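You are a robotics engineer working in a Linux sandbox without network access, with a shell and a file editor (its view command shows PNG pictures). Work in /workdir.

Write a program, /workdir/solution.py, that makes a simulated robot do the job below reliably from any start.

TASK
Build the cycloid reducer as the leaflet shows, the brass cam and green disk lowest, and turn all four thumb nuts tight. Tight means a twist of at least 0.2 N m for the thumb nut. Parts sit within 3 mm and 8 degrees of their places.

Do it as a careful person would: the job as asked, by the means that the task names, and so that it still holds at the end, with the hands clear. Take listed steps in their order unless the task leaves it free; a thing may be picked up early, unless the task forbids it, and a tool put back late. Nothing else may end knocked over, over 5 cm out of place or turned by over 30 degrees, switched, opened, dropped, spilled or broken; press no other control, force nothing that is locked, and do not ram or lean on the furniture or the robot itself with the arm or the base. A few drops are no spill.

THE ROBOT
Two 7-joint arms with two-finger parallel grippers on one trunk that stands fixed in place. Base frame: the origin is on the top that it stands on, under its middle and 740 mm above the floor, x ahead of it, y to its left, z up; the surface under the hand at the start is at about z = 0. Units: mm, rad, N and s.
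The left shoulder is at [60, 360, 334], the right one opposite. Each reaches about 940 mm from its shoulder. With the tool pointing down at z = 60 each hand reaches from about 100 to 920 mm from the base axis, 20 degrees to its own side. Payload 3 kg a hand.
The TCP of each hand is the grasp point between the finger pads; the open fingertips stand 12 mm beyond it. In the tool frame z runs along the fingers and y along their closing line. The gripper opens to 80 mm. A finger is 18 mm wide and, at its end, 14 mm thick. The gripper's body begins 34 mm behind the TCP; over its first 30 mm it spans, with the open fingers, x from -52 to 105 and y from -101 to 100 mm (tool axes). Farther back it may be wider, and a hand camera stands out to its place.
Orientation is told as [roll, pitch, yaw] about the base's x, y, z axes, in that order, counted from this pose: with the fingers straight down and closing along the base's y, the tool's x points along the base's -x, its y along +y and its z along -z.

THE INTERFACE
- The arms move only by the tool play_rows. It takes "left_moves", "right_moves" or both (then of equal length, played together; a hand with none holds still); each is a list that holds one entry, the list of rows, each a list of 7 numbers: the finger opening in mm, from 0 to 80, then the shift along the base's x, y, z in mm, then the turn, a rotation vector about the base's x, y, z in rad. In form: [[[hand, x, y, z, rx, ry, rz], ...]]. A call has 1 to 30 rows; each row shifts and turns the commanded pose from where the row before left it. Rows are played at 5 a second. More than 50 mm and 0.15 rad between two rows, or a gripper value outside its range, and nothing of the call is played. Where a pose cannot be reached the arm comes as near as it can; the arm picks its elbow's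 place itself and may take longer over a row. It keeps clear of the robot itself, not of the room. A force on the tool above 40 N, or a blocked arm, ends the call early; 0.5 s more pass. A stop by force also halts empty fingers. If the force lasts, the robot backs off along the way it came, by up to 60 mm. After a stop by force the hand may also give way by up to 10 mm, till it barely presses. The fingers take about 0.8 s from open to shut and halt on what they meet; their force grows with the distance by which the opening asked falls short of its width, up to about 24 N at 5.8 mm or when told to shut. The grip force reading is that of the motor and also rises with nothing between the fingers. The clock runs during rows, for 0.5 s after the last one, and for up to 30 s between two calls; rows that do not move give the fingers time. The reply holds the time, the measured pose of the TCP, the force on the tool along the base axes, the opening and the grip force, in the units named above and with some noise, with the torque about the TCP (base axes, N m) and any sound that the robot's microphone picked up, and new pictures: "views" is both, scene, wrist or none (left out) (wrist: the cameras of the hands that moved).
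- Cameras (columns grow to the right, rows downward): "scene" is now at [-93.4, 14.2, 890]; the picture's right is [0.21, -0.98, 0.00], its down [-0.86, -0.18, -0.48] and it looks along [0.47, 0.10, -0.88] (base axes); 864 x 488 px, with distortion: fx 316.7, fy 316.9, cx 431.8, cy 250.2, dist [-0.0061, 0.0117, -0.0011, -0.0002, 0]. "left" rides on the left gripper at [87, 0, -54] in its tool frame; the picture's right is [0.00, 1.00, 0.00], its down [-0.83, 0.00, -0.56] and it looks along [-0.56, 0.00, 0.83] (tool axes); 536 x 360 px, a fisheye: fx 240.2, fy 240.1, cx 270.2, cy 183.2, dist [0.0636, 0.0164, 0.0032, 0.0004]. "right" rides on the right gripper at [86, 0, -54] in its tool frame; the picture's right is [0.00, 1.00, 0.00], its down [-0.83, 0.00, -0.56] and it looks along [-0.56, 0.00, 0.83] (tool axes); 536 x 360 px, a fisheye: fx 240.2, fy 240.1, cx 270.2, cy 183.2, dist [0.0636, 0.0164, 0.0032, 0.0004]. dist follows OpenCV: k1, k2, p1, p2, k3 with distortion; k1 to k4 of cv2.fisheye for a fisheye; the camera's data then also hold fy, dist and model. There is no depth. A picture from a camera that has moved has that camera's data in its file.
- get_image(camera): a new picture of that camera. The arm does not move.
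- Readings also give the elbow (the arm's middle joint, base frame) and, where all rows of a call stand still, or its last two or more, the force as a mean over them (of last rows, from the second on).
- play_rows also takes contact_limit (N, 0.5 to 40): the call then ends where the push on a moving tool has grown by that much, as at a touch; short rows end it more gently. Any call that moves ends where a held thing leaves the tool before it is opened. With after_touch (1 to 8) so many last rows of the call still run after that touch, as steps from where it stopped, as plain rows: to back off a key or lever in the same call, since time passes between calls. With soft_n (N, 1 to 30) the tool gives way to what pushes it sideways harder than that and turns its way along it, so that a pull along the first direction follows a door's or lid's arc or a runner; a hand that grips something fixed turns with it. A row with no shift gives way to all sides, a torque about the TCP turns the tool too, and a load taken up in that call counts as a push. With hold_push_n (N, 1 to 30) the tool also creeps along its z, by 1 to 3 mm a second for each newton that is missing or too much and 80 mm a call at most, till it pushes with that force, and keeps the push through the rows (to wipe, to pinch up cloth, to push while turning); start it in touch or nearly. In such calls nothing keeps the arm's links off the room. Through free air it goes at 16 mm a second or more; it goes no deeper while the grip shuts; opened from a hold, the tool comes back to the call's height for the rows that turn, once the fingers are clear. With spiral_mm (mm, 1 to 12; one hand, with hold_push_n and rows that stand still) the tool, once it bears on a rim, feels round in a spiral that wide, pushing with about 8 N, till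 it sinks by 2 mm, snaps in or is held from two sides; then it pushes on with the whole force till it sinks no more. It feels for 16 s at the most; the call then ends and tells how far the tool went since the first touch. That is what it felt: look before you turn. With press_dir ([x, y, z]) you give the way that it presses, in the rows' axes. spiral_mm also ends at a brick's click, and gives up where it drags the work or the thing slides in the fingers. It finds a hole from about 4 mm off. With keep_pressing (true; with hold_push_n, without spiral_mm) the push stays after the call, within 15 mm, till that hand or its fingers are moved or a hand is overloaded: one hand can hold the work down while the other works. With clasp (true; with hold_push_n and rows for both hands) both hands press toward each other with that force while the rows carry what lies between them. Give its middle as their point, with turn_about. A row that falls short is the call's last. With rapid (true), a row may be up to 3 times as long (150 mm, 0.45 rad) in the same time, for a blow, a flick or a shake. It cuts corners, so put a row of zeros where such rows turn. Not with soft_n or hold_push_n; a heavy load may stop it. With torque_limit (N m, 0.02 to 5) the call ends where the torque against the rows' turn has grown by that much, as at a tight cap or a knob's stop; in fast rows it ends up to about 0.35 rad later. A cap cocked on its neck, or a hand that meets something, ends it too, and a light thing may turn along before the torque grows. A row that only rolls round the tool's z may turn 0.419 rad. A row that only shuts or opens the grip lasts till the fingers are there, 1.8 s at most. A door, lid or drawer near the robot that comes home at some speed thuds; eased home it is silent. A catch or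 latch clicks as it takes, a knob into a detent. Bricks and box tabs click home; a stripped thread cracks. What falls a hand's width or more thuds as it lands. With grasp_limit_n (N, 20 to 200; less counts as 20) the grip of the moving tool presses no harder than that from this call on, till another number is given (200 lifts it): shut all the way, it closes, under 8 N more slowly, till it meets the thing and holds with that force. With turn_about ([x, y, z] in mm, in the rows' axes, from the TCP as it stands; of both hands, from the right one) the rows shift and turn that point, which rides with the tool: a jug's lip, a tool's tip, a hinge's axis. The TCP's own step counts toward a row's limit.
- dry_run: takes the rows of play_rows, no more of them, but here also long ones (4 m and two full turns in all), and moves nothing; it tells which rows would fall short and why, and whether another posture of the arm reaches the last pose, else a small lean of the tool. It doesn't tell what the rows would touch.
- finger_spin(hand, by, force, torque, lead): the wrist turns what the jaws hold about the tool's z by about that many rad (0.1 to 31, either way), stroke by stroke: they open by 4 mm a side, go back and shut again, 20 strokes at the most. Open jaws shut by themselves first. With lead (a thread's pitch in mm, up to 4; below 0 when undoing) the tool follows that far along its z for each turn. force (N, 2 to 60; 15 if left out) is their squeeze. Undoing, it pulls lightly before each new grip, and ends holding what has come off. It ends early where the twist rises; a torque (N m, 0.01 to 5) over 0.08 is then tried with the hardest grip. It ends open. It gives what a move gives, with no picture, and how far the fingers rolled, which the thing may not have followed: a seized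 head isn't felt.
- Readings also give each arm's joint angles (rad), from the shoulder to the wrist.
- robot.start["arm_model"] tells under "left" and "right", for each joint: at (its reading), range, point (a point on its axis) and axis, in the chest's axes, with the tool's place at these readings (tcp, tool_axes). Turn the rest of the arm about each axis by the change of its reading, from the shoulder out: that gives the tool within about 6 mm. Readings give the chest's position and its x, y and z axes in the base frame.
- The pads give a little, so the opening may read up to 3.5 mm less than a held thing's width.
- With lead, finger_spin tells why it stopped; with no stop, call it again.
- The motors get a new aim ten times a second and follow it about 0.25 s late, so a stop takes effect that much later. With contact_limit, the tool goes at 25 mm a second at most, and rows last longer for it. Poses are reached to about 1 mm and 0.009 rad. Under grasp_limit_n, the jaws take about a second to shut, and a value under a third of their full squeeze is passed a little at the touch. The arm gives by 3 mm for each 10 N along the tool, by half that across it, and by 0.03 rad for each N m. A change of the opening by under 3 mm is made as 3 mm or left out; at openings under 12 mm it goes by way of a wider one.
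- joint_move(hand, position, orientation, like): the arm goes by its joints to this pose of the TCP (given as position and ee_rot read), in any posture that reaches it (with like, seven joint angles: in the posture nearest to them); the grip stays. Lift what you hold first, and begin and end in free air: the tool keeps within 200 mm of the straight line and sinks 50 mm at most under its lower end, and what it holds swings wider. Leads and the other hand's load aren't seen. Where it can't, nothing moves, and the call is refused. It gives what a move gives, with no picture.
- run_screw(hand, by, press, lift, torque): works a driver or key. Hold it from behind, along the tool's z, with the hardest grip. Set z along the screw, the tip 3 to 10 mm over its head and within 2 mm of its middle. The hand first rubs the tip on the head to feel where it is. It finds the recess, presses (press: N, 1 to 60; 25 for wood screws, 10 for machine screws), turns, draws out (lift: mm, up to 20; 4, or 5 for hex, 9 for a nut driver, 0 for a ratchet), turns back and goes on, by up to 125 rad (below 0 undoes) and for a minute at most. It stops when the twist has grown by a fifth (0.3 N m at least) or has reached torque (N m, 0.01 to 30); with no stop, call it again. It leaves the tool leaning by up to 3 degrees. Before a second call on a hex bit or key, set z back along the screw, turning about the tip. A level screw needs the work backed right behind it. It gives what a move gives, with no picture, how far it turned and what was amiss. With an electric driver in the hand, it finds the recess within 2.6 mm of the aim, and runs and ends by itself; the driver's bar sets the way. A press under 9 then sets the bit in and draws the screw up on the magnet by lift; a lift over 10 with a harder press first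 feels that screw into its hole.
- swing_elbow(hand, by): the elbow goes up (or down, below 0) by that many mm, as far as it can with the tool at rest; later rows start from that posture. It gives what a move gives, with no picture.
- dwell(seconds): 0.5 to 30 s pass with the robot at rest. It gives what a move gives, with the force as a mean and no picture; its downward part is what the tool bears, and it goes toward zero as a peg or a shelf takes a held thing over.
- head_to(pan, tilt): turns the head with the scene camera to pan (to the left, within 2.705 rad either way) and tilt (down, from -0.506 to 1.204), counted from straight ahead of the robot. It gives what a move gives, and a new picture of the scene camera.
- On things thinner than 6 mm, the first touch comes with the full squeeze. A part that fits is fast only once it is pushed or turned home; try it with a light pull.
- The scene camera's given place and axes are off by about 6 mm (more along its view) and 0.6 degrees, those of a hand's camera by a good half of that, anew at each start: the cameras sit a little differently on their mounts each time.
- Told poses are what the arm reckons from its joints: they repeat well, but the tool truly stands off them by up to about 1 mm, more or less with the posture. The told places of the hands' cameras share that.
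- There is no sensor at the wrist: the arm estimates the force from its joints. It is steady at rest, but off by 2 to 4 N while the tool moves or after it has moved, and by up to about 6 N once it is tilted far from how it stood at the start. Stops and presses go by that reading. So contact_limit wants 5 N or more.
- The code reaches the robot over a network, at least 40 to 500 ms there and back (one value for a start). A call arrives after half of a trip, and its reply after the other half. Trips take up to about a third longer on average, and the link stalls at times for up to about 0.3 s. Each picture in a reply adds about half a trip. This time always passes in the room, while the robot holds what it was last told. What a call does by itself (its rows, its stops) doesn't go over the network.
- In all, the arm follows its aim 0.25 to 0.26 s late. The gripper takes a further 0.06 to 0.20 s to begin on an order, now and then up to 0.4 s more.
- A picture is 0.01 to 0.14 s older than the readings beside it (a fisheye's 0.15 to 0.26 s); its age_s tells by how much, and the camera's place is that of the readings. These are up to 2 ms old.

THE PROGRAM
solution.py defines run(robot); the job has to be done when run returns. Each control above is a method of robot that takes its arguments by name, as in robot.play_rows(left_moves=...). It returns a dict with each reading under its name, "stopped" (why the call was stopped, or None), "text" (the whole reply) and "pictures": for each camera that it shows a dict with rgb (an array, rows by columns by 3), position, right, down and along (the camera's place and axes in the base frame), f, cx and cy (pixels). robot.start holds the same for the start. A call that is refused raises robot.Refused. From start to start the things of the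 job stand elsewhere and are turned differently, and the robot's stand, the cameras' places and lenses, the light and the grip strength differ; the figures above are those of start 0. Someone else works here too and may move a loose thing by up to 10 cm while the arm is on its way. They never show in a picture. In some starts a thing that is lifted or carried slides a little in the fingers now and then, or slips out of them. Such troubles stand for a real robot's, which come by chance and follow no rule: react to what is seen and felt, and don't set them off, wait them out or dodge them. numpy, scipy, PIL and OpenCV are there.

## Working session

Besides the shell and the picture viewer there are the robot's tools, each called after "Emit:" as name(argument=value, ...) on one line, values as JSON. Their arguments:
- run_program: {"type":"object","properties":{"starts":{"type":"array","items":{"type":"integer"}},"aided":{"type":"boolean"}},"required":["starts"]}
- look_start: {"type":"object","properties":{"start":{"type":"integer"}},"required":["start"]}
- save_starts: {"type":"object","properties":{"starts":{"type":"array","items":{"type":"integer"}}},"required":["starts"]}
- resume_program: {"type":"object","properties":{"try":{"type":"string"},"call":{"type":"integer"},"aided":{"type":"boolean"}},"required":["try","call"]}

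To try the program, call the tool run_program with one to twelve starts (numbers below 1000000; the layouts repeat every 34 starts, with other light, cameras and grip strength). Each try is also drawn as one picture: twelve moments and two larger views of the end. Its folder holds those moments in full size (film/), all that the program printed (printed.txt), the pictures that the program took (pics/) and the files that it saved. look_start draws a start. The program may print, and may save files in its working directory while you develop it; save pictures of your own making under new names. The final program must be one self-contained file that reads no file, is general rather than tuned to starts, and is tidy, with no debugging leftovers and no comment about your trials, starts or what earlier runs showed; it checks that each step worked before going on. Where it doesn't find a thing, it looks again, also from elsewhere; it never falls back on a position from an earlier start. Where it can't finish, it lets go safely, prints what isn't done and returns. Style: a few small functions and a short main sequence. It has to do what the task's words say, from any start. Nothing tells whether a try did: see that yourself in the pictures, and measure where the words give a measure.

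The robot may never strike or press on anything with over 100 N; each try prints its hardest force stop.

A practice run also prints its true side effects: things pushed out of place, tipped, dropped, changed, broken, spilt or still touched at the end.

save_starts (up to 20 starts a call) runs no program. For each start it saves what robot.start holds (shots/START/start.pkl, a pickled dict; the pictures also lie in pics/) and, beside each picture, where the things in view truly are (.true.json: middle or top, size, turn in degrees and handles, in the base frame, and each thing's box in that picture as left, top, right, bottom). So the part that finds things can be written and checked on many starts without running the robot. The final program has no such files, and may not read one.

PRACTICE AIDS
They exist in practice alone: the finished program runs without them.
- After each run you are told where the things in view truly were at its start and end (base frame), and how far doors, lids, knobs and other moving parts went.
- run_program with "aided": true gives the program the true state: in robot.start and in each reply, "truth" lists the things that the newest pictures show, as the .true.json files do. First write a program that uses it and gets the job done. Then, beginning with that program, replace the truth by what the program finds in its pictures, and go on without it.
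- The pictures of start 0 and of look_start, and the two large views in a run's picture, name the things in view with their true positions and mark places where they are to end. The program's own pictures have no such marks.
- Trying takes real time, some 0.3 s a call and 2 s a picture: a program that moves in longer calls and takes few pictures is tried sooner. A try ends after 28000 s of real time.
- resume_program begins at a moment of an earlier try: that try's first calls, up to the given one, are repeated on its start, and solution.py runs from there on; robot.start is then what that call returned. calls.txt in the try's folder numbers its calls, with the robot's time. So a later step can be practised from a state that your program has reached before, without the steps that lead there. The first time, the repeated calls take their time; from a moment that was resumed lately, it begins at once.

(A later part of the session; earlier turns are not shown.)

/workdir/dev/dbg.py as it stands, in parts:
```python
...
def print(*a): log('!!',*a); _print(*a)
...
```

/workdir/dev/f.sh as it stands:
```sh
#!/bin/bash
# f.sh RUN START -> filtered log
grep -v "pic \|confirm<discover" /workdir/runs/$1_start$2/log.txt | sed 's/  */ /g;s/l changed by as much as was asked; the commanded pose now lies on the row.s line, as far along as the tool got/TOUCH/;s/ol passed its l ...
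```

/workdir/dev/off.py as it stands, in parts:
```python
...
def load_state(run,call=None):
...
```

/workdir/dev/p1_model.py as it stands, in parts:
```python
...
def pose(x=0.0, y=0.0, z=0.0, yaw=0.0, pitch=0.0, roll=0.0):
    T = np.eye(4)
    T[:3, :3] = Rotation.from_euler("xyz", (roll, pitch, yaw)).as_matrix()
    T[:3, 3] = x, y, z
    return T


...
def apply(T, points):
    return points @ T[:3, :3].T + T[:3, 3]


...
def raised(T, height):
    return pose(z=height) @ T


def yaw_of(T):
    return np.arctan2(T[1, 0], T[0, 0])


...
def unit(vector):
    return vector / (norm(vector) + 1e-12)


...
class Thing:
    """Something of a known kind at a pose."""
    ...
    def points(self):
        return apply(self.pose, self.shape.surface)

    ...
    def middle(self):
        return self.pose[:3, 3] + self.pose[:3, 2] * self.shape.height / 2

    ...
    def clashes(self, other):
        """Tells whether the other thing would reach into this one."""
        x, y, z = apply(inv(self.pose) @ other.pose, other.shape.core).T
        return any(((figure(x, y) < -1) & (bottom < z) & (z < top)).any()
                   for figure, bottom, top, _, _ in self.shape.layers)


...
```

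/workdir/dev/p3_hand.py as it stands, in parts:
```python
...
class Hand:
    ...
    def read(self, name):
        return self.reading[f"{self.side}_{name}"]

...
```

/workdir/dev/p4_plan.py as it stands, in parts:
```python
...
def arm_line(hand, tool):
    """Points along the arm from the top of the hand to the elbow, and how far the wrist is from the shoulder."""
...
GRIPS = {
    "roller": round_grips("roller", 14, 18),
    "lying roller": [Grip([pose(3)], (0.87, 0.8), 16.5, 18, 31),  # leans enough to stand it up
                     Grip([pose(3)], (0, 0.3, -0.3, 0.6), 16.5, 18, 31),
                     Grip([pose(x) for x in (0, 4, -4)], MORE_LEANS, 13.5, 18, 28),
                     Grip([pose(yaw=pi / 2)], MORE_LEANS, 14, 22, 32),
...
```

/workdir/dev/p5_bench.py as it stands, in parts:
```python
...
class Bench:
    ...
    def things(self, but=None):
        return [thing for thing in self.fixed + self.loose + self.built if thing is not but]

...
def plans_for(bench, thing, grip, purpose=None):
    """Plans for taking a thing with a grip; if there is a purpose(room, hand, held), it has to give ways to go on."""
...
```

```bash
cd /workdir; cat dev/p4_plan.py; for s in 2 36; do echo == $s; dev/f.sh 050 $s | grep -v "reaches NO choose\|joint_move" | grep -A14 "grasp left cover" | head -60 | cut -c1-170; done
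```

```text
# ---------------------------------------------------------------- keeping clear

def polar(hand, tool):
    """A tool pose as radius, bearing and height about the arm's foot, the wrist's twist and the lean."""
    x, y = tool[:2, 3] - hand.shoulder
    bearing = np.arctan2(y, x)
    R = np.array([[cos(bearing), sin(bearing), 0], [-sin(bearing), cos(bearing), 0], [0, 0, 1]]) @ (tool @ DOWN)[:3, :3]
    twist = np.arctan2(R[1, 0] - R[0, 1], R[0, 0] + R[1, 1]) - hand.easy_twist
    lean = np.array([-R[1, 2], R[0, 2]]) / np.sinc(np.arccos(min(R[2, 2], 1)) / pi)
    return np.array([np.hypot(x, y), bearing, tool[2, 3], wrap(twist), *lean])


def from_polar(hand, radius, bearing, z, twist, lean_x=0.0, lean_y=0.0):
    return (pose(*hand.shoulder, yaw=bearing) @ motion(np.array([radius, 0, z, lean_x, lean_y, 0]))
            @ pose(yaw=twist + hand.easy_twist) @ DOWN)


def arm_line(hand, tool):
    """Points along the arm from the top of the hand to the elbow, and how far the wrist is from the shoulder."""
    shoulder, top = np.array([*hand.shoulder, 334]), tool[:3, 3] - 207 * tool[:3, 2]
    inward = (shoulder - top) * (1, 1, 0)
    wrist = top + 88 * unit(inward - (inward @ tool[:3, 2]) * tool[:3, 2])
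    stretch, ahead = norm(wrist - shoulder), unit(wrist - shoulder)
    along = np.clip((327 ** 2 - 393 ** 2 + stretch ** 2) / (2 * stretch), -327, 327)
    elbow = shoulder + along * ahead + np.sqrt(327 ** 2 - along ** 2) * unit((0, 0, 1) - ahead[2] * ahead)
    return np.vstack([top, np.linspace(wrist, elbow, 6)]), stretch


def crowding(hand, tool, gap):
    """A cost for bringing the wrist nearer than the gap to the other arm's foot, as seen from above."""
    return max(0, gap - norm(arm_line(hand, tool)[0][:2, :2] - hand.shoulder * (1, -1), axis=1).min()) / 5


def above(hand, tool, height, back=0):
    """The pose so much higher and back along the tool; also farther out where the elbow would else fold too far."""
    tool, outward = raised(tool, height) @ pose(z=-back), pose(*2 * unit(tool[:2, 3] - hand.shoulder))
    while arm_line(hand, tool)[1] < 250:
        tool = outward @ tool
    return tool


def viewpoint(hand, target, distance, twist, lean):
    """The tool pose from which the hand's camera looks at the target point."""
    turned = from_polar(hand, 0, np.arctan2(*(target[:2] - hand.shoulder)[::-1]), 0, twist, 0, lean)
    return pose(*(target - apply(turned @ hand.mount, np.array([0, 0, distance])))) @ turned


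def extent(boxes, tool):
    """The least and the greatest coordinates of each of the boxes that ride on the tool."""
    reach = boxes[:, :, None] * tool[:3, :3]
    return reach.min(1).sum(-1) + tool[:3, 3], reach.max(1).sum(-1) + tool[:3, 3]


NEAR, FAR = 25, 90  # how far back along the tool the hand stops to look on its way to a part


class Room:
    """What the arms keep clear of: things, the table, and the walls beyond it (at an x) and to its right (at a y)."""

    def __init__(self, things, walls):
        self.points, self.walls = np.vstack([thing.points for thing in things]), walls
        self.tall = cKDTree(self.points[self.points[:, 2] > 60])

    def clearance(self, hand, tool, boxes):
        """The least distance (up to 20) of the arm and of the boxes in the tool frame from anything."""
        (low, high), arm = extent(boxes, tool), arm_line(hand, tool)[0]
        if low[:, 2].min() < 0.5:
            return low[:, 2].min()
        least = min(20, low[6:, 2].min(), arm[:, 2].min() - 65,
                    self.tall.query(arm, distance_upper_bound=80)[0].min() - 55,
                    self.walls[0] - max(high[:, 0].max(), arm[:, 0].max() + 70),
                    min(low[:, 1].min(), arm[:, 1].min() - 70) - self.walls[1])
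        local = (self.points - tool[:3, 3]) @ tool[:3, :3]
        local = local[((local > boxes[:, 0].min(0) - 20) & (local < boxes[:, 1].max(0) + 20)).all(1)][:, None]
        beyond = np.maximum(boxes[:, 0] - local, local - boxes[:, 1])
        return (norm(np.maximum(beyond, 0), axis=2) + np.minimum(beyond.max(2), 0)).min(initial=least)

    def strain(self, hand, tool, boxes, rise=0):
        """How awkward it is to come in along the tool and then down by `rise` to the pose; infinite if impossible."""
        arms, stretches = zip(*(arm_line(hand, raised(tool, height)) for height in (0, rise)))
        twist, sideways = abs(polar(hand, tool)[3:5])
        bend = (unit(arms[0][1] - arms[0][-1]) - tool[:3, 2])[:2] @ unit(tool[:2, 3] - hand.shoulder)  # of the wrist
        if min(stretches) < 243 or max(stretches) > 705 or twist > 2.6 or bend < 0.05:
            return np.inf
        room = self.clearance(hand, tool, boxes)
        for back in (0, NEAR, 55, FAR) if rise else ():
            room = room if room < 1 else min(room, self.clearance(hand, above(hand, tool, rise, back), boxes))
        if room < 1:
            return np.inf
        sight = np.linspace(apply(above(hand, tool, rise, NEAR), hand.mount[:3, 3]), tool[:3, 3], 40)[:28]
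        blind = self.tall.query(sight, distance_upper_bound=9)[0].min() < 5
        cramp = max(0, 7 - room) + 3 / room + max(0, 300 - min(stretches), max(stretches) - 620) / 20
        cramp += crowding(hand, tool, 210)
        return cramp + twist / 2 + 10 * max(0, twist - 2.3, 0.3 - bend) + 3 * sideways + 5 * blind

    def is_free(self, hand, tool):
        """Tells whether the hand and its load have plenty of room at this pose."""
        boxes = hand_boxes(max(hand.aim, hand.width), 0)
        if hand.load:
            boxes = np.vstack([boxes, [(hand.load.points.min(0), hand.load.points.max(0))]])
        return self.clearance(hand, tool, boxes) > 14

    def route(self, hand, goal):
        """Poses that lead round the arm's foot to the goal, higher up or farther ahead where things are in the way."""
        ways_out = [[T] + [above(hand, T, 0, back) for back in range(15, 121, 15)] for T in (hand.goal, goal)]
        doors = [next((T for T in way if self.is_free(hand, T)), way[0]) for way in ways_out]
        ends = np.array([polar(hand, T) for T in doors])
        count = int(np.max(abs(ends[1] - ends[0]) / (45, 45 / ends[:, 0].max(), 45, 0.13, 0.13, 0.13))) + 2
        for bulge in (0, 60, 120, 200):
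            way = [pose(bulge * sin(pi * k / (count - 1))) @ from_polar(hand, *place)
                   for k, place in enumerate(np.linspace(*ends, count))]
            lifts = [next((lift for lift in range(0, 300, 15) if self.is_free(hand, above(hand, T, lift))), None)
                     for T in way]
            if None not in lifts[1:-1]:
                lifts = maximum_filter([lift or 0 for lift in lifts], 3)
                way = [doors[0], *(above(hand, T, lift) for T, lift in zip(way, lifts)), doors[1], goal]
                return [B for A, B in zip([hand.goal] + way, way) if norm(step_between(A, B)) > 1e-3] or [goal]
        return None


# ---------------------------------------------------------------- grips and seats

# Where the jaws close (in the part's frame), how they may lean, how far down the part they reach, its width there,
# their opening, and how far off their middle they begin, so that one of them drags the part out of a corner.
Grip = namedtuple("Grip", "sites pitches depth width opening drag", defaults=(0,))
KEYED = ("brass cam", "steel cam", "flange")  # round to grip, but not to seat
LEANS, MORE_LEANS = (0, 0.25, -0.25, 0.5, 0.7, 0.9), np.arange(-0.48, 1.0, 0.12)
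STEEP_LEANS = -0.6, -0.72, -0.84, 1.1, 1.25, 1.4, 1.6  # for a part that has fallen on its side


def dragging(sites, depth, width):
    return [Grip(sites, MORE_LEANS, depth, width, 80, side * (36 - width / 2)) for side in (1, -1)]


def round_grips(kind, depth, width):
    def sites(step, *shifts):
        yaws = np.arange(0, SHAPES[kind].period or 0.2, step)
        return [pose(yaw=yaw) @ pose(shift) for yaw in yaws for shift in shifts]
    cramped = sites(0.1, 0, 3, -3, 5.5, -5.5)
    return [Grip(sites(0.2, 0), LEANS, depth, width, width + 13),
            Grip(cramped, MORE_LEANS, depth, width, width + 8),
            *dragging(sites(0.1, 0, 3, -3), depth, width),
            Grip(cramped, STEEP_LEANS, min(depth, 14), width, width + 13)]


def wall_grips(lobe):
    """One finger in a disk's bore, the other on a lobe of its rim."""
    sites = [pose(yaw=lobe) @ pose(30.6, yaw=yaw) for yaw in (pi / 2, -pi / 2)]
    return [Grip(sites, (0,), 4, 36, 46), Grip(sites, (0.4, -0.4, 0.55, 0.7, 0.85), 7, 36.3, 46)]


# The first grip of a kind is for seating it; the others get it out of cramped places.
GRIPS = {
    "roller": round_grips("roller", 14, 18),
    "lying roller": [Grip([pose(3)], (0.87, 0.8), 16.5, 18, 31),  # leans enough to stand it up
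                     Grip([pose(3)], (0, 0.3, -0.3, 0.6), 16.5, 18, 31),
                     Grip([pose(x) for x in (0, 4, -4)], MORE_LEANS, 13.5, 18, 28),
                     Grip([pose(yaw=pi / 2)], MORE_LEANS, 14, 22, 32),
                     *dragging([pose(x) for x in (0, 4, -4)], 13.5, 18), *dragging([pose(yaw=pi / 2)], 14, 22)],
    "brass cam": round_grips("brass cam", 6.5, 30), "steel cam": round_grips("steel cam", 6.5, 30),
    "green disk": wall_grips(LOBE / 2), "yellow disk": wall_grips(0),
    "flange": [*round_grips("flange", 18, 40),  # the last one is by its rim, for when its pins point up
               Grip([pose(0, 0, 49.5, yaw, pi) for yaw in np.arange(0, LOBE, 0.2)], np.linspace(-0.9, 0.9, 7),
                    25, 74, 80)],
    "bearing": round_grips("bearing", 9, 52),
    "cover": [Grip([pose(53), pose(53, yaw=pi)], (0, 0.25, -0.25, 0.5), 6, 17, 24)],
    "nut": round_grips("nut", 9.5, 26),
}


def hold(kind, site, pitch, depth):
    """The part's pose in the tool frame when the hand takes it at the site, leaning by pitch about its closing line."""
    turned = pose(pitch=pitch) @ DOWN
    pad = apply(turned, grid(np.linspace(-9, 9, 19), [0], np.linspace(-5, 12, 18)))
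    lowest = pad[:, 2].min()
    middle = pad[pad[:, 2] < lowest + depth, 0].mean()
    return inv(site @ pose(-middle, 0, SHAPES[kind].height - depth - lowest) @ turned)


# Places in the base's frame; the height above them at which a part is free, the opening that lets it go, and the
# height at which that is done, where the fingers have no room lower down.
Seat = namedtuple("Seat", "places free opening drop", defaults=(0,))
DISK_TURN = pi / 14  # the disks mesh with the rollers at this turn while the brass cam points along -y
NUT_START, NUT_DOWN, NUT_PITCH = 116.5, 110.0, 1.0
TIGHT = 0.2  # N m
SEATS = {
    "roller": Seat([pose(yaw=k * pi / 4) @ pose(RING_RADIUS, 0, PLATE_TOP) for k in range(8)], 25, 25, 2),
    "brass cam": Seat([pose(0, -THROW, PLATE_TOP, -pi / 2)], 20, 40),
    "green disk": Seat([pose(0, -THROW, PLATE_TOP, DISK_TURN)], 25, 42, 14),
    "steel cam": Seat([pose(0, THROW, PLATE_TOP + LAYER, pi / 2)], 14, 38),
    "yellow disk": Seat([pose(0, THROW, PLATE_TOP + LAYER, DISK_TURN)], 16, 42, 6),
    "flange": Seat([pose(0, 0, 80, DISK_TURN)], 24, 52),
    "bearing": Seat([pose(0, 0, 102)], 31, 62),
    "cover": Seat([pose(0, 0, 102.5)], 29, 24),
    "nut": Seat([pose(yaw=(k + 0.5) * pi / 2) @ pose(POST_RADIUS, 0, NUT_START) for k in range(4)], 11, 38),
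}
ORDER = [part for part, seat in SEATS.items() for _ in seat.places]
== 2
 > grasp left cover [ 460.6 101.1 0. ] tilt 0.00 grip [0] polar [ 525.6 -30.3 15.6 -111.3 -5.8 13.1] call 297
 feel_to [-0. 0.2 -0.3 0.3 -0. 0.1] l [ 519.4 96.1 49.5] F [-1.2 1. 1.5] w 24.5 el 78 
 fit confirm<close_in cover 0.98 [-0.1 -0.3 0. 0. 0. -0. ] at [ 459.7 102.5 0. ]
 fit confirm<close_in cover 0.97 [ 0. 0.1 0. -0. 0. -0. ] at [ 459.8 102.7 0. ]
 feel_to [-0. 0.1 -0.2 0.3 -0.1 0.1] l [ 513.2 96.5 25.3] F [-0.6 1.5 2.6] w 24.5 el 81 
 feel_to [-0.1 0.4 -0.3 0.3 -0.1 0.2] l [ 513.1 96.8 15.2] F [-2.3 1.4 1. ] w 24.5 el 82 
 grip l [ 513.2 96.8 15.3] F [-3.3 1.5 3.4] w 17.3 el 82 
 fit inspect cover 0.90 [ 1.8 0.2 -0. 0.1 0.3 0.2] at [-46.6 0.2 27.6]
 feel_to [13.1 -1.4 6.1 -0.2 -0.8 -0.5] l [ 269.3 -378.8 79.3] F [ 2.3 -0.5 -0.2] w 17.3 el 72 TOUCH
 feel_to [12.5 3.2 2. -0.3 -0.6 -0.3] l [ 268.7 -374.2 75.2] F [ 5.9 -4.3 2.1] w 17.3 el 74 
 > put_aside tilt 0.00 call 314
 feel_to [ 0.2 -0.9 1.7 0.1 0.2 -0.2] l [ 363.5 60.9 16.2] F [-2. 0.2 0.8] w 17.3 el 1 TOUCH
 < install cpu 63
 > install ROLLER call 322
!! Trying again: the roller cannot be reached from here.
--
 > grasp left cover [ 320. 90.3 0. ] tilt 0.00 grip [0] polar [366.5 -37.8 15.6 -40.6 -14.3 -1.1] call 370
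 feel_to [ 0.2 -0.9 0.6 -0.2 0.1 -0.4] l [ 352.1 139.8 50.4] F [ 0.2 -1.6 0.2] w 24.1 el 8 
 fit confirm<close_in cover 0.95 [-0.3 0.3 -0. -0. 0. -0. ] at [317.8 91. -0. ]
 fit confirm<close_in cover 0.96 [ 0.1 -0.1 -0. -0. -0. 0.1] at [318. 91. -0.]
 feel_to [ 0.6 -0.8 0.8 -0.2 0.1 -0.4] l [ 348.8 134.7 26.3] F [-0.6 1.7 1.3] w 24.1 el 16 
 feel_to [ 0.6 -0.4 0.4 -0.2 0.1 -0.4] l [ 348.8 135.1 15.9] F [ 0.4 -3. 1.1] w 24.1 el 20 
 grip l [ 348.8 135.1 15.8] F [-0.3 -2.4 2. ] w 17.3 el 21 
 fit inspect cover 0.94 [ 1.4 -0.4 -0.2 0.1 0.3 -0.4] at [-46.7 0.1 28.6]
 feel_to [ 2.3 -1.2 2.4 -0.4 0.2 0.2] l [ 253.3 -373.8 93.8] F [ 2.6 -2.9 2.6] w 17.3 el 56 
 feel_to [ 2.3 -1.2 2.4 -0.4 0.2 0.2] l [ 253.3 -373.8 93.8] F [ 2.5 -2.7 2.6] w 17.3 el 56 
 > put_aside tilt 0.00 call 387
 feel_to [ 0. -0.5 2. -0.5 0.2 -0.3] l [ 363.2 119.3 16.9] F [-0.1 -0.9 0.8] w 17.3 el 64 TOUCH
 < install cpu 59
 > install ROLLER call 395
!! Trying again: the roller cannot be reached from here.
--
 > grasp left cover [ 320. 90.3 0. ] tilt 0.00 grip [0] polar [386.9 -38.3 13.7 -62.3 -0. 0. ] call 446
 feel_to [ 0.2 0.2 -0.4 -0.2 -0.3 -0. ] l [ 361.6 120. 48.3] F [-2.4 -0.2 2. ] w 23.8 el 37 
 fit confirm<close_in cover 0.96 [ 0.3 0. -0. -0. 0. 0. ] at [317.7 90.4 -0. ]
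 fit confirm<close_in cover 0.96 [-0.3 -0. -0.1 0. 0. 0. ] at [317.5 90.2 -0.1]
 feel_to [ 0.1 0.1 -0. -0.2 -0.2 -0.1] l [ 361.6 119.9 23.5] F [-0.8 -0.9 1.1] w 23.8 el 38 
 feel_to [-0.1 0.6 -0.2 -0.1 -0.3 0. ] l [ 361.4 120.4 13.3] F [-0.9 -1.3 3. ] w 23.8 el 37 
 grip l [ 361.4 120.3 13.3] F [-0.3 -1.7 4.2] w 17.6 el 36 
 fit inspect cover 0.97 [ 1.7 0.3 -0.1 0.2 0.1 0.1] at [-51.6 0.1 13.4]
 feel_to [12.9 -2.5 4.7 0.1 -1.1 -0.6] l [ 269.2 -380.3 75.9] F [ 0.8 -1.5 0.2] w 17.6 el 71 TOUCH
 feel_to [12.4 3. -0.3 0. -0.9 -0.2] l [ 268.7 -374.8 70.9] F [ 5.9 -2.5 1.3] w 17.6 el 73 
 > put_aside tilt 0.01 call 464
 feel_to [-0. 0.4 0.4 -0.1 0.6 -0.1] l [ 369.1 105.9 13.6] F [-2.3 -1. 2.4] w 17.6 el 99 TOUCH
 < install cpu 61
 > install ROLLER call 472
!! Trying again: the roller cannot be reached from here.
--
 > grasp left cover [ 320. 90.3 0. ] tilt 0.00 grip [0] polar [401.6 -39.2 15.6 -78.6 -11.9 7.9] call 525
 feel_to [ 0.3 -0.7 0.2 -0. 0.1 0.5] l [ 377.2 108.4 49.9] F [-2.1 0.5 1.2] w 24.1 el 41 
 fit confirm<close_in cover 0.96 [-0.1 0.2 -0. 0. 0. -0. ] at [319.2 92.1 -0. ]
 fit confirm<close_in cover 0.97 [-0. -0.1 -0. 0. 0. 0. ] at [319.2 92.1 -0.1]
 feel_to [-0.1 -0.9 -0.3 -0. 0.1 0.4] l [ 370.7 106.5 25.1] F [-1.8 0.6 2.7] w 24.1 el 49 
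 feel_to [ 0.1 -0.6 -0.2 -0. 0.1 0.4] l [ 370.9 106.8 15.2] F [-0.9 -1.8 3.3] w 24.1 el 50 
 grip l [ 370.9 106.8 15.2] F [-1.4 -1.4 2.5] w 17.3 el 50 
 fit inspect cover 0.96 [ 1.6 -0.9 -0.1 0. 0.2 0.2] at [-46.7 -0.1 27.9]
 feel_to [14.2 -4.4 9.9 -0.4 -1. -0.3] l [ 270.7 -382.1 83.1] F [ 2.7 0.6 -0.1] w 17.3 el 62 TOUCH
 feel_to [12.5 4.1 1.3 -0.4 -0.7 -0.2] l [ 269. -373.6 74.5] F [ 5.7 -1.6 3.5] w 17.3 el 65 
 move FAILED <rake l [ 284.7 -407.1 142.2] F [-0.8 -1.2 1.2] w 17.3 el 49 [0.977, 1.044, 0.487, 1.063, -0.34, 0.997, -1.719]
!! Trying again: the left hand did not get to its place.
== 36
 > grasp left cover [460.8 100.3 -0. ] tilt 0.00 grip [0] polar [456.4 -26.9 15.5 -24.7 -13.5 -4.9] call 284
 feel_to [ 0.4 0.6 0.1 0.2 0.2 -0.2] l [ 468.4 160.5 49.8] F [ 0.2 0.7 1.3] w 23.8 el 42 
 fit confirm<close_in cover 0.92 [-0. 0.1 0.1 -0. 0.1 0. ] at [ 460.8 100.2 0.1]
 fit confirm<close_in cover 0.95 [ 0.1 -0.1 0.1 0. 0.1 -0. ] at [ 460.9 100.3 0.2]
 feel_to [ 0.2 0.2 -0.4 0.4 0.1 -0.2] l [ 467.4 154. 25.1] F [-1.9 -0.2 1.7] w 23.8 el 49 
 feel_to [-0.6 0.2 -0.2 0.4 0.1 -0.2] l [ 466.6 154. 15.3] F [-1.9 -0.5 1.8] w 23.8 el 51 
 grip l [ 466.6 154. 15.3] F [-1.6 -0.8 1.5] w 17.5 el 51 
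 fit inspect cover 0.92 [ 1.8 0.5 -0.2 0. 0. 0.2] at [-46.8 0.4 27.7]
 feel_to [ 8.3 1.1 3.1 0.2 -0.6 -0.4] l [ 265.3 -378.5 76.3] F [ 14.4 0.3 2. ] w 17.8 el 71 
 feel_to [ 5.2 1.3 0. -0.1 -0.4 -0.2] l [ 262.2 -378.3 73.2] F [ 22.3 3. 2.2] w 18.2 el 72 
 move FAILED <rake l [ 268.9 -414.6 140.4] F [ 0. 1. -0.2] w 17.5 el 52 [0.979, 1.087, 0.545, 1.009, -0.387, 1.037, -1.695]
!! Trying again: the left hand did not get to its place.
 > install ROLLER call 302
 > put_aside tilt 0.00 call 302
 feel_to [-0.2 -0.6 3.5 0.2 0.3 0.1] l [ 363.3 60.2 18.1] F [-1. -1.2 1.1] w 17.3 el 88 TOUCH
--
 > grasp left cover [ 320. 89.5 0. ] tilt 0.00 grip [0] polar [367.2 -37.9 15.6 -40.5 -14.3 -1.1] call 360
 feel_to [ 0. 0.6 -0.5 0.1 -0.1 -0.1] l [ 358.6 134.7 49.2] F [-0.9 1.2 1.8] w 24.3 el 12 
 fit confirm<close_in cover 0.93 [ 0.2 -0.2 0.1 -0. 0.1 -0.1] at [ 325.2 84.4 0.1]
 fit confirm<close_in cover 0.96 [ 0. -0.1 0.1 0. 0.1 0. ] at [ 325.3 84.4 0.2]
 feel_to [-0.2 0.1 -0.7 -0.3 -0. -0.1] l [ 355.3 129.1 24.8] F [ 1. 0.8 0.9] w 24.3 el 25 
 feel_to [ 0. 0.1 -0.2 -0.3 -0. -0.1] l [ 355.5 129.1 15.3] F [ 1.2 -0.2 0.9] w 24.3 el 30 
 grip l [ 355.5 129.1 15.3] F [ 1.4 -0.5 1.5] w 17.6 el 30 
 fit inspect cover 0.97 [ 1.8 0.2 0. 0.1 0. -0.2] at [-46.7 -0. 27.9]
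 feel_to [ 19.3 -17.6 26.5 -0.7 -0.6 0.1] l [ 271. -392.2 117. ] F [ 0.6 1.1 -0.5] w 17.6 el 58 TOUCH
 feel_to [12.7 3.5 2.8 -0.9 -1.1 0.1] l [ 264.4 -371.1 93.3] F [10.2 -2.2 4.1] w 17.6 el 62 
 move FAILED <rake l [ 276.4 -404.1 160.6] F [-1.3 1.6 -0.6] w 17.6 el 56 [0.979, 0.899, 0.431, 1.304, -0.38, 0.759, -1.655]
!! Trying again: the left hand did not get to its place.
 > install ROLLER call 377
 > put_aside tilt 0.01 call 377
 feel_to [ 0.5 -0.4 2. 0.1 0.3 -0.1] l [ 363.5 118.6 16.5] F [-1.3 -2. 2.5] w 17.5 el 40 TOUCH
--
 > grasp left cover [ 320. 89.5 0. ] tilt 0.00 grip [0] polar [387.6 -38.4 13.7 -62.3 -0. 0. ] call 439
 feel_to [ 0.2 -0.4 0.5 -0.1 -0.3 0.1] l [ 363.2 116.6 49.2] F [-0.7 0.6 1.3] w 23.9 el 41 
 fit confirm<close_in cover 0.97 [-0.6 -0.1 0. 0. 0. 0.1] at [ 319.5 87.4 0.1]
 fit confirm<close_in cover 0.96 [-0.3 0.1 0. 0. 0.1 -0.1] at [ 319.3 87.3 0.1]
 feel_to [-0.3 -0. 0.6 -0.1 -0.4 0. ] l [ 362.9 117. 24.2] F [-0.6 0. 2.3] w 23.9 el 42 
 feel_to [ 0. 0.4 1.1 -0.1 -0.4 0. ] l [ 363.2 117.4 14.7] F [ 0.2 0.7 1.3] w 23.9 el 41 
 grip l [ 363.2 117.5 14.6] F [-0.1 0.9 1.2] w 17.5 el 41 
 fit inspect cover 0.97 [ 1.5 0.6 0.1 0.1 0. -0.3] at [-51.8 -0.3 14.2]
 feel_to [-0.3 -0.6 -0.1 -0. -0. 0.4] l [ 256.2 -380.5 72.1] F [ 0.1 -1.2 -1.5] w 17.5 el 76 
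 feel_to [ 0.1 0.1 -0.4 0.1 0.2 0.4] l [ 256.6 -379.8 41.8] F [-1. -0.3 -0.1] w 17.5 el 75 
 feel_to [ 0. -1. -1. 0.1 0.1 0.3] l [ 290. -343.7 41.2] F [-1.4 -1.3 -0.6] w 17.5 el 83 
 > put_aside tilt 0.01 call 458
 feel_to [ 0.2 0. 1.5 -0.1 0.3 0.1] l [ 369.6 104.8 15.3] F [-0.8 0.9 2.2] w 17.5 el 6 TOUCH
 < install cpu 63
 > install ROLLER call 466
```

```bash
cd /workdir; cat dev/t_r4.py; cat dev/off.py | head -60; ls runs/051_start104 | head -40; sed -n 495,503p runs/051_start104/calls.txt | cut -c1-400; sed -n 1,72p dev/p3_hand.py
```

```text
exec(open('/workdir/dev/off.py').read())
for run,call in (('050_start2',343),):
    B=load_state(run,call)
    for h in B.hands: h.goal=h.home
    th=[t for t in B.loose if t.part=='roller'][0]; cover=[t for t in B.loose if t.part=='cover'][0]
    t=time.time(); paths=rake_paths(B,th,cover); print(len(paths),time.time()-t)
    print([(round(c,1),round(yaw_of(pose(yaw=np.arctan2(*(p[3]-p[2])[1::-1,3]))),2),round(norm((p[3]-p[2])[:2,3])),round(np.arccos(p[2][2,2]),2)) for c,p in paths])
    room=B.room(cover); g=GRIPS['cover'][0]
    for h in B.hands:
      for site in g.sites:
        for pitch in (0,.25,-.25,.5,-.5,.7):
            held=hold('cover',site,pitch,g.depth)
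            picks=ways_to(B,room,h,held,cover.shape.equivalents(cover.pose),hand_boxes(24,17),10,FAR)
            W=rakings(B,paths,room,h,held)
            def top(w): return round(min(norm(arm_line(h,T)[0][:2,:2]-(60,-360),axis=1).min() for T in w.path[2:4]))
            print(h.side,round(yaw_of(site),1),pitch,'pick',[round(p.cost,1) for p in picks[:1]],len(W),[(round(w.cost,1),top(w),round(min(arm_line(h,T)[1] for T in w.path))) for w in W[:4]], 'max top',max([top(w) for w in W]+[0]))
    P=plans_for(B,cover,g,partial(rakings,B,paths))
    for p in P: print(round(p.cost,1),np.arcsin(p.picks[0].path[-1][2,0]).round(2),[round(e.cost,1) for e in p.ends])
# offline helpers: exec the library, rebuild Views from saved runs
import pickle,sys,glob,json,time
exec(''.join(open(f).read() for f in sorted(glob.glob('/workdir/dev/p[0-9]_*.py'))))
np.set_printoptions(precision=2,suppress=True,linewidth=170)
def loadpic(p):
    c=json.load(open(p.replace('.png','.json'))); c['rgb']=cv2.imread(p)[:,:,::-1].copy(); return c
class FakeRobot:
    Refused=KeyboardInterrupt
    def __init__(s,n): s.start=pickle.load(open(f'/workdir/shots/{n}/start.pkl','rb'))
def mkview(p,h,w=80):
    h.reading=dict(h.reading); h.reading[h.side+'_gripper_width']=w; return View(loadpic(p),h)
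def overlay(v,items,k=3,box=None,gain=1.3,others=()):
    im=cv2.resize(np.clip((v.tones**2-8)*gain,0,255).astype('uint8'),None,fx=k,fy=k,interpolation=cv2.INTER_CUBIC)
    for shape,T in items:
        P,_=v.edges(shape,T,others)
        for u in v.project(apply(T,P)): cv2.circle(im,tuple(np.round((u+.5)*k-.5).astype(int)),0 if k<4 else 1,(255,0,255),-1)
    if box: im=im[box[1]*k:box[3]*k,box[0]*k:box[2]*k]
    return np.ascontiguousarray(im[:,:,::-1])
def state(run):
    return eval([l for f in glob.glob(f'/workdir/runs/{run}*/**/*.txt',recursive=True) for l in open(f) if l.startswith('STATE')][-1][6:])
def strength(v,shape,T,others=()):
    P,t=v.edges(shape,T,others)
    uv,n=v.normals(P,t,T)
    c=norm(sample(v.tones,(uv+.6*n)[None])-sample(v.tones,(uv-.6*n)[None]),axis=-1)[0]
    return np.sqrt(c).mean()
def tune(make,x0,steps,cases,rounds=4):
    # cases: (view,T,spread,others); coordinate search on shape parameters, refitting poses
    x=np.array(x0,float); steps=np.array(steps,float); Ts=[c[1] for c in cases]
    f=lambda x:np.mean([strength(c[0],sh,T,c[3]) for sh in [make(*map(float,x))] for c,T in zip(cases,Ts)])
    for r in range(rounds):
        Ts=[fit(make(*map(float,x)),T,[c[0]],c[2],c[3],reaches=(2,1.5,1.5))[0] for c,T in zip(cases,Ts)]
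        for i in range(len(x)):
            ds=np.linspace(-2,2,7)*steps[i]; vals=[f(x+np.eye(len(x))[i]*d) for d in ds]
            x[i]+=ds[np.argmax(vals)]
        steps*=.6; print(x,round(max(vals),3))
    return x,Ts
def zoom(v,shape,T,half,k,others=(),dots=True,gain=1.3):
    u=v.project(apply(T,np.array([0,0,shape.height/2]))).astype(int); u=np.clip(u,half,np.array(v.tones.shape[1::-1])-half)
    return overlay(v,[(shape,T)] if dots else [],k,(u[0]-half,u[1]-half,u[0]+half,u[1]+half),gain,others)
def load_run(n,run='030'):
    d=glob.glob(f'/workdir/runs/{run}_start{n}')[0]; S=eval(open(d+'/state.txt').read()[6:]); r=FakeRobot(n%34)
    hands=[Hand(r,'left'),Hand(r,'right')]; views=[]
    for h,m,b in zip(hands,S['mount'],S['base']):
        h.mount,h.base=np.array(m),np.array(b)
        views.append([mkview(f,h) for f in sorted(glob.glob(f'{d}/pics/*_{h.side}.png')) if '/000_' not in f])
    return hands,views
def truths(n):
    out=[]
    for f in sorted(glob.glob(f'/workdir/shots/{n}/pics/*.true.json')):
        for t in json.load(open(f))['things']:
            if not any(t['centre']==o['centre'] for o in out): out.append(t)
    return out
L12=[1,18,2,3,6,7,10,13,14,20,24,33]
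def load_bench(n):
    B=Bench(FakeRobot(n%34)); fx,lo,B.base,B.walls=pickle.load(open(f'/workdir/dev/bench/bench{n}.pkl','rb'))[:4]; B.fixed=[Thing(*x) for x in fx]; B.loose=[Thing(*x) for x in lo]
    for h in B.hands: h.goal=h.home
    return B
def load_state(run,call=None):
    d=glob.glob(f'/workdir/runs/{run}')[0]; n=int(d.split('start')[-1])
    fs=sorted(glob.glob(d+'/state_*.pkl')); f=fs[0] if call is None else f'{d}/state_{call:04d}.pkl'
calls.txt
film
film.png
log.txt
pics
printed.txt
solution.py
state_0073.pkl
state_0094.pkl
state_0134.pkl
state_0157.pkl
state_0179.pkl
state_0189.pkl
state_0219.pkl
state_0246.pkl
state_0274.pkl
state_0297.pkl
state_0317.pkl
state_0372.pkl
state_0398.pkl
state_0428.pkl
state_0454.pkl
state_0503.pkl
state_0509.pkl
state_0536.pkl
state_0587.pkl
state_0593.pkl
state_0622.pkl
state_0661.pkl
state_0689.pkl
state_0740.pkl
state_0747.pkl
state_0775.pkl
state_0829.pkl
state_0856.pkl
state_0906.pkl
state_0909.pkl
495 1119.0 s play_rows
496 1120.3 s play_rows
497 1121.4 s dry_run
498 1122.0 s dry_run
499 1127.3 s play_rows
500 1130.8 s play_rows
501 1132.3 s play_rows
502 1135.3 s play_rows
503 1137.0 s dry_run


# ---------------------------------------------------------------- moving

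def rows_along(poses, width, pace):
    """Rows that lead through the poses, each at most pace mm long."""
    rows = []
    for A, B in zip(poses, poses[1:]):
        step = step_between(A, B)
        count = int(max(1, np.ceil(norm(step[:3]) / pace), np.ceil(norm(step[3:]) / 0.14)))
        rows += [[float(width), *(step / count).tolist()]] * count
    return rows


class Hand:
    """One arm with its gripper and camera. `goal` is its commanded pose, `load` what it holds, in the tool frame."""

    def __init__(self, robot, side):
        self.robot, self.side, self.reading, self.aim = robot, side, robot.start, 80.0
        self.load, self.load_views = None, []
        self.model = robot.start["arm_model"][side]
        self.model_tool = pose(*np.add(self.model["tcp"], robot.start["chest position"]))
        self.model_tool[:3, :3] = np.transpose(self.model["tool_axes"])
        self.told_mount = inv(self.model_tool) @ camera_pose(robot.start["pictures"][side])
        self.mount, self.goal = self.told_mount.copy(), self.tool
        self.axis_points = np.add(self.model["point"], robot.start["chest position"])
        self.shoulder = self.axis_points[0, :2]
        wrist_sense = round(np.dot(self.model["axis"][6], self.model_tool[:3, 2]))
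        self.easy_twist = -np.mean(self.model["range"][6]) * wrist_sense
        self.home = pose(500, self.shoulder[1], 560) @ DOWN

    @property
    def tool(self):
        return pose(*self.read("position"), *self.read("ee_rot")[::-1]) @ DOWN

    @property
    def width(self):
        return self.read("gripper_width")

    @property
    def askew(self):
        """How far the elbow is from its place over the line from shoulder to wrist."""
        return norm(self.read("elbow") - arm_line(self, self.tool)[0][-1])

    def read(self, name):
        return self.reading[f"{self.side}_{name}"]

    def play(self, rows, **options):
        """Plays the rows; tells why they were stopped, if they were."""
        for first in range(0, len(rows), 30):
            self.reading = self.robot.play_rows(**{f"{self.side}_moves": [rows[first:first + 30]]}, **options)
            stopped = self.reading["stopped"]
            if self.load and (self.width < 5 or "left the tool" in (stopped or "")):
                self.goal, self.load = self.tool, None
                raise Failed("the part slipped out of the fingers")
            if stopped:
                return stopped
        return None

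    def rest(self, count):
        return [[float(self.aim), 0, 0, 0, 0, 0, 0]] * count

    def move(self, *poses, pace=40.0):
        """Moves through the poses in free air."""
        stopped = self.play(rows_along([self.goal, *poses], self.aim, pace) + self.rest(1))
        error = step_between(poses[-1], self.tool)
        if stopped or norm(error[:3]) > 5 or norm(error[3:]) > 0.05:
            self.goal = self.tool
            raise Failed(f"the {self.side} hand did not get to its place")
        self.goal = poses[-1]

    def feel_to(self, goal, pace, force):
```

```bash
cd /workdir; cat > dev/t_r5.py <<'E'
exec(open('/workdir/dev/off.py').read())
from scipy.spatial.transform import Rotation as Ro
B=load_state('051_start104',454); h=B.hands[0]; m=h.model
def fk(h,q):
    m=h.model; T=np.eye(4); P=[];A=[]
    for i in range(7):
        p,a=h.axis_points[i],np.array(m['axis'][i]); P.append(apply(T,p)); A.append(T[:3,:3]@a)
        R=np.eye(4); R[:3,:3]=Ro.from_rotvec(a*(q[i]-m['at'][i])).as_matrix(); R[:3,3]=p-R[:3,:3]@p; T=T@R
    return np.array(P),np.array(A),T@h.model_tool
C=[((266.8,-376.5,77.1),(273.6,-411,142.3),[1.049,1.133,.354,.848,.077,1.176,1.187]),
((271.6,-376.2,78.2),(273.3,-409.9,141.2),[1.182,1.0,.154,1.049,.023,.997,-1.852]),
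((264.7,-375.8,73.3),(273.3,-409.9,141.2),[1.182,1.0,.154,1.049,.023,.997,-1.852]),
((262.7,-397,109.7),(267.9,-414.8,160),[.997,1.035,.438,1.028,-.045,1.023,1.082]),
((267.5,-377.9,79.7),(280.5,-412.4,147.6),[1.108,1.026,.276,1.007,-.101,1.023,1.326]),
((270.7,-382.1,83.1),(284.7,-407.1,142.2),[.977,1.044,.487,1.063,-.34,.997,-1.719]),
((265.3,-378.5,76.3),(268.9,-414.6,140.4),[.979,1.087,.545,1.009,-.387,1.037,-1.695]),
((271,-392.2,117),(276.4,-404.1,160.6),[.979,.899,.431,1.304,-.38,.759,-1.655])]
for s,a,q in C:
    P,A,T=fk(h,q); d=np.subtract(s,a)
    print('tcp',T[:3,3],'z',T[:3,2],'wrist',P[5]+d,'axis6',A[5],'elbow',P[3],'j7',P[6]+d)
    print('    model',arm_line(h,pose(*d)@T)[0][[0,1,-1]].round().tolist())
P,A,T=fk(B.hands[1],[0,-.337,0,1.841,0,1.635,0]); print(P,A)
print([(t.kind,t.pose[:3,3].round().tolist(),round(yaw_of(t.pose),2)) for t in B.things()])
E
python3 dev/t_r5.py; grep -n "arm\"\|leeway" -A3 dev/p1_model.py | head -30; grep -n "def hand_boxes" -A16 dev/p*.py
```

```text
tcp [ 274.03 -411.01  141.93] z [-0.35 -0.15 -0.92] wrist [ 305.99 -265.15  268.32] axis6 [ 0.85  0.36 -0.38] elbow [194.03  69.15 397.87] j7 [ 302.38 -361.95  169.21]
    model [[340.0, -346.0, 268.0], [307.0, -265.0, 268.0], [175.0, 69.0, 428.0]]
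tcp [ 272.68 -409.51  140.53] z [-0.11 -0.14 -0.98] wrist [ 265.44 -263.81  272.61] axis6 [ 0.94  0.31 -0.15] elbow [165.6   68.34 436.14] j7 [ 282.03 -361.67  175.9 ]
    model [[294.0, -347.0, 281.0], [265.0, -264.0, 273.0], [155.0, 69.0, 449.0]]
tcp [ 272.68 -409.51  140.53] z [-0.11 -0.14 -0.98] wrist [ 258.54 -263.41  267.71] axis6 [ 0.94  0.31 -0.15] elbow [165.6   68.34 436.14] j7 [ 275.13 -361.27  171.  ]
    model [[287.0, -346.0, 276.0], [259.0, -263.0, 268.0], [153.0, 69.0, 449.0]]
tcp [ 267.51 -414.67  159.85] z [-0.27 -0.2  -0.94] wrist [ 288.91 -272.73  295.27] axis6 [ 0.9   0.3  -0.33] elbow [198.63  80.73 431.08] j7 [ 289.79 -376.61  203.54]
    model [[319.0, -355.0, 304.0], [287.0, -273.0, 296.0], [164.0, 70.0, 443.0]]
tcp [ 280.5  -412.18  147.56] z [-0.11 -0.15 -0.98] wrist [ 264.79 -263.88  273.69] axis6 [ 0.95  0.27 -0.14] elbow [178.72  71.29 429.88] j7 [ 278.23 -363.25  178.03]
    model [[290.0, -348.0, 283.0], [261.0, -265.0, 274.0], [154.0, 69.0, 451.0]]
tcp [ 284.39 -406.92  142.04] z [-0.08 -0.15 -0.98] wrist [ 271.25 -265.    275.19] axis6 [ 0.98  0.18 -0.11] elbow [201.17  81.57 429.84] j7 [ 278.87 -366.75  181.42]
    model [[288.0, -351.0, 287.0], [260.0, -268.0, 277.0], [153.0, 68.0, 449.0]]
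tcp [ 268.49 -414.76  140.64] z [-0.1  -0.14 -0.98] wrist [ 272.07 -262.83  269.32] axis6 [ 0.98  0.15 -0.12] elbow [198.68  76.7  418.52] j7 [ 275.24 -364.27  174.96]
    model [[286.0, -349.0, 280.0], [258.0, -266.0, 271.0], [152.0, 68.0, 449.0]]
tcp [ 276.05 -403.84  159.53] z [ 0.02 -0.26 -0.97] wrist [ 257.91 -253.71  293.03] axis6 [ 0.99  0.11 -0.01] elbow [195.22  96.74 472.01] j7 [ 268.99 -365.93  212.47]
    model [[267.0, -338.0, 316.0], [242.0, -257.0, 294.0], [143.0, 77.0, 475.0]]
[[  59.8  -360.    334.  ]
 [  59.8  -360.    334.  ]
 [ -44.74 -359.97  632.31]
 [  33.2  -360.03  659.57]
 [ 410.86 -360.    767.49]
 [ 410.86 -360.    767.49]
 [ 499.04 -360.02  660.64]] [[ 0.    0.    1.  ]
 [-0.    1.    0.  ]
 [-0.33 -0.    0.94]
 [ 0.    1.   -0.  ]
 [ 1.   -0.    0.07]
 [ 0.    1.    0.  ]
 [ 0.    0.   -1.  ]]
[('mast', [0.0, 0.0, 0.0], np.float64(0.0)), ('arm', [60.0, 360.0, 0.0], np.float64(0.0)), ('arm', [60.0, -360.0, 0.0], np.float64(0.0)), ('base', [310.0, -150.0, -0.0], np.float64(0.0)), ('leaflet', [566.0, -165.0, -0.0], np.float64(0.04)), ('rack', [280.0, -400.0, 0.0], np.float64(-1.57)), ('cover', [461.0, 102.0, 0.0], np.float64(-0.11)), ('green disk', [133.0, 168.0, -0.0], np.float64(-0.31)), ('yellow disk', [392.0, 270.0, -0.0], np.float64(-0.25)), ('flange', [472.0, -69.0, -0.0], np.float64(0.32)), ('bearing', [431.0, -364.0, 0.0], np.float64(-0.0)), ('brass cam', [127.0, -65.0, -0.0], np.float64(0.94)), ('steel cam', [86.0, -10.0, -0.0], np.float64(-1.32)), ('nut', [366.0, -486.0, -0.0], np.float64(-0.39)), ('nut', [521.0, -369.0, -0.0], np.float64(-0.02)), ('nut', [467.0, -241.0, -0.0], np.float64(0.1)), ('nut', [413.0, -297.0, -0.0], np.float64(-0.37)), ('roller', [170.0, -316.0, -0.0], np.float64(0.0)), ('roller', [271.0, -189.0, 78.0], np.float64(-1.96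)), ('roller', [366.0, -149.0, 78.0], np.float64(-1.18)), ('roller', [254.0, -150.0, 78.0], np.float64(-1.96)), ('roller', [350.0, -110.0, 78.0], np.float64(1.18)), ('roller', [310.0, -206.0, 78.0], np.float64(0.59)), ('roller', [310.0, -94.0, 78.0], np.float64(1.77)), ('roller', [271.0, -110.0, 78.0], np.float64(-1.18))]
281:    "arm": Shape(160, 0, (slab(95, 98, 20, -60), 0, 20), (disc(72), 0, 55), (disc(62), 55, 400)),
282:    "leeway": Shape(84, 0, (cut(disc(82), disc(62)), 0, 400)),  # the robot lets no hand come nearer to an arm's foot
283-}
284-
285-# Hue (degrees), saturation and brightness (the table's is 110), each from and to.
dev/p1_model.py:327:def hand_boxes(width, shut_to=80):
dev/p1_model.py-328-    """The hand as boxes (lower corner, upper corner) in the tool frame; the first six are the fingers."""
dev/p1_model.py-329-    w, v = width / 2, min(width, shut_to) / 2
dev/p1_model.py-330-    return np.array([[(-9, v, -6), (9, w + 14, 12)], [(-9, -w - 14, -6), (9, -v, 12)],
dev/p1_model.py-331-                     [(-11, v + 5, -14), (11, w + 20, -6)], [(-11, -w - 20, -14), (11, -v - 5, -6)],
dev/p1_model.py-332-                     [(-11, v + 5, -35), (11, w + 26, -14)], [(-11, -w - 26, -35), (11, -v - 5, -14)],
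dev/p1_model.py-333-                     [(-21, -103, -135), (21, 103, -34)], [(-53, -17, -82), (-21, 17, -44)],
dev/p1_model.py-334-                     [(72, -16, -84), (112, 16, -47)], [(21, -8, -100), (72, 8, -68)],
dev/p1_model.py-335-                     [(-44, -32, -300), (44, 32, -90)]], float)
```

```bash
cd /workdir; grep -n '"cover"' -B1 -A4 dev/p1_model.py | head -30; grep -n "def clashes" -B22 -A8 dev/p1_model.py; cat dev/mkres.py; cat > dev/t_r6.py <<'E'
exec(open('/workdir/dev/off.py').read())
B=load_state('051_start104',454)
for h in B.hands: h.goal=h.home
th=[t for t in B.loose if t.part=='roller'][0]; cover=[t for t in B.loose if t.part=='cover'][0]
def rake_paths(bench, thing, cover, R):
    others = [other for other in bench.things(thing) if other is not cover]
    tree, found = cKDTree(np.vstack([other.points for other in others])), []
    def roominess(shift):
        spot = thing.middle + shift
        return min(190, *(norm(spot[:2] - hand.shoulder) for hand in bench.hands)) + min(30, tree.query(spot)[0])
    def clear(points):
        return tree.query(points)[0].min() > 4.5 and min(norm(points[:,:2]-hand.shoulder,axis=1).min() for hand in bench.hands)>R
    for yaw, length in product(np.arange(0, 2 * pi, 0.15), (50, 80, 110)):
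        frame = pose(*thing.middle[:2], thing.points[:, 2].min() + 3, yaw)
        shift, behind = length * frame[:3, 1], apply(inv(frame), thing.points)[:, 1].min() - 12
        stages = [Thing(thing.kind, pose(*share * shift) @ thing.pose) for share in np.linspace(0.2, 1, 5)]
        if roominess(shift) > roominess(0) + 8 and not any(A.clashes(B) for A, B in product(others, stages)):
            for side, tilt in product((0, pi), (0.05, 0.2, 0.35)):
                start = frame @ pose(y=behind, yaw=side) @ pose(OVER, pitch=tilt) @ pose(-88.8, yaw=pi / 4)
                away, end = pose(*unit(start[:3, 3] - thing.middle) * (40, 40, 0) + (0, 0, 70)), pose(*shift) @ start
                path = [away @ start, raised(start, 30), start, end, raised(end, 30), away @ end]
                if all(clear(apply(A, cover.shape.surface) + share * (B - A)[:3, 3])
                       for A, B in zip(path, path[1:]) for share in np.linspace(0, 1, 6)):
                    found.append((3 * tilt - roominess(shift) / 5, path))
    return sorted(found, key=lambda option: option[0])[:60]
def rmin(p): return round(norm(apply(p[2],cover.shape.surface)[:,:2]-(60,-360),axis=1).min())
def desc(p): return (round(np.degrees(np.arctan2(*(p[3]-p[2])[1::-1,3]))),round(norm((p[3]-p[2])[:2,3])))
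for OVER,R in ((14,0),(14,92),(9,95)):
    paths=rake_paths(B,th,cover,R); print(OVER,R,len(paths),[(round(c,1),*desc(p),round(float(np.arccos(p[2][2,2])),2),rmin(p)) for c,p in paths])
    g=GRIPS['cover'][0]
    P=plans_for(B,cover,g,partial(rakings,B,paths))
    for p in P[:8]: print(' ',p.picks[0].hand.side,round(p.cost,1),[(float(round(e.cost,1)),*desc(e.path),e.path[2][:3,3].round().tolist(),round(norm(apply(e.pose,cover.shape.surface)[:,:2]-(60,-360),axis=1).min())) for e in p.ends[:3]])
E
python3 dev/t_r6.py | sed 's/np.float64//g'
```

```text
269-    "bearing": Shape(26, 0, (cut(disc(25.7), disc(20.35)), 0, 12, 1.35)),
270:    "cover": Shape(90, pi / 2, (cut(union(disc(35.65), around(4, slab(64.25, 8.8, 8.8)),
271-                                          around(4, slab(88.8, 8.8, 8.8), pi / 4)),
272-                                    disc(26.5), around(4, disc(3.5, POST_RADIUS), pi / 4)), 0, 7.7)),
273-    "nut": Shape(13, pi / 5, (cut(lobes(12.35, 0.45, count=10), disc(3.3)), 0, 12)),
274-    "rack": Shape(112, pi, (slab(98.7, 49.5), 0, 6), (rack_pegs, 6, 14)),
--
290-    "steel cam": (0, 360, 0, 0.22, 55, 999), "green disk": (110, 170, 0.25, 1, 30, 999),
291:    "flange": (195, 240, 0.4, 1, 20, 999), "bearing": (0, 360, 0, 0.3, 0, 999), "cover": (-15, 12, 0.45, 1, 60, 999),
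292-    "nut": (0, 360, 0, 0.28, 0, 85), "rack": (0, 360, 0, 0.2, 80, 999),
293-}
294-
295-
298-
299-    def __init__(self, kind, T):
300-        self.kind, self.pose, self.shape, self.part = kind, T, SHAPES[kind], kind.replace("lying ", "")
301-
302-    @property
303-    def points(self):
304-        return apply(self.pose, self.shape.surface)
305-
306-    @property
307-    def middle(self):
308-        return self.pose[:3, 3] + self.pose[:3, 2] * self.shape.height / 2
309-
310-    @property
311-    def flat(self):
312-        return self.pose[2, 2] > 0.9995
313-
314-    def floor(self, T):
315-        """The height of the highest face of this thing that lies below the pose T."""
316-        x, y, z = apply(inv(self.pose), T[:3, 3])
317-        tops = [layer.top for layer in self.shape.layers if layer.top < z and layer.figure(x, y) < 0]
318-        return max([0] + [self.pose[2, 3] + top for top in tops])
319-
320:    def clashes(self, other):
321-        """Tells whether the other thing would reach into this one."""
322-        x, y, z = apply(inv(self.pose) @ other.pose, other.shape.core).T
323-        return any(((figure(x, y) < -1) & (bottom < z) & (z < top)).any()
324-                   for figure, bottom, top, _, _ in self.shape.layers)
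325-
326-
327-def hand_boxes(width, shut_to=80):
328-    """The hand as boxes (lower corner, upper corner) in the tool frame; the first six are the fingers."""
# mkres.py RUNDIR CALL -> dev/res.py defining STATE (bytes)
import sys,glob
f=glob.glob(f'/workdir/runs/{sys.argv[1]}*/state_{int(sys.argv[2]):04d}.pkl')[0]
open('/workdir/dev/res.py','w').write(f"\nSTATE={open(f,'rb').read()!r}\n")
14 0 12 [(-43.4, 48, 80, 0.2, 88), (-43.4, 57, 80, 0.2, 89), (-43.0, 48, 80, 0.35, 86), (-43.0, 57, 80, 0.35, 88), ((-38.4), 48, 50, 0.2, 88), (-38.2, 48, 110, 0.35, 86), ((-38.0), 48, 50, 0.35, 86), ((-37.9), 57, 50, 0.2, 89), ((-37.4), 57, 50, 0.35, 88), ((-37.2), 65, 50, 0.2, 90), ((-36.7), 65, 50, 0.35, 89), ((-36.3), 74, 50, 0.2, 92)]
  left -23.0 [(-29.0, 48, 50, [260.0, -374.0, 44.0], 88), (-22.2, 48, 50, [255.0, -369.0, 62.0], 86)]
  left -20.6 [(-25.0, 48, 50, [261.0, -375.0, 43.0], 88), (-11.1, 48, 50, [255.0, -370.0, 61.0], 86)]
  left -20.0 [(-23.8, 48, 50, [261.0, -375.0, 43.0], 88), (-1.7, 48, 50, [255.0, -370.0, 61.0], 86)]
  left 3.1 [(1.4, 48, 50, [260.0, -375.0, 41.0], 88), (31.5, 74, 50, [256.0, -402.0, 41.0], 92)]
  left 32.0 [(30.4, 74, 50, [256.0, -402.0, 41.0], 92)]
14 92 1 [((-36.3), 74, 50, 0.2, 92)]
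  left 32.0 [(30.4, 74, 50, [256.0, -402.0, 41.0], 92)]
  left 33.2 [(31.5, 74, 50, [256.0, -402.0, 41.0], 92)]
9 95 1 [((-36.3), 74, 50, 0.2, 97)]
  left 28.0 [(26.4, 74, 50, [261.0, -403.0, 41.0], 97)]
  left 29.3 [(27.5, 74, 50, [261.0, -403.0, 41.0], 97)]
```

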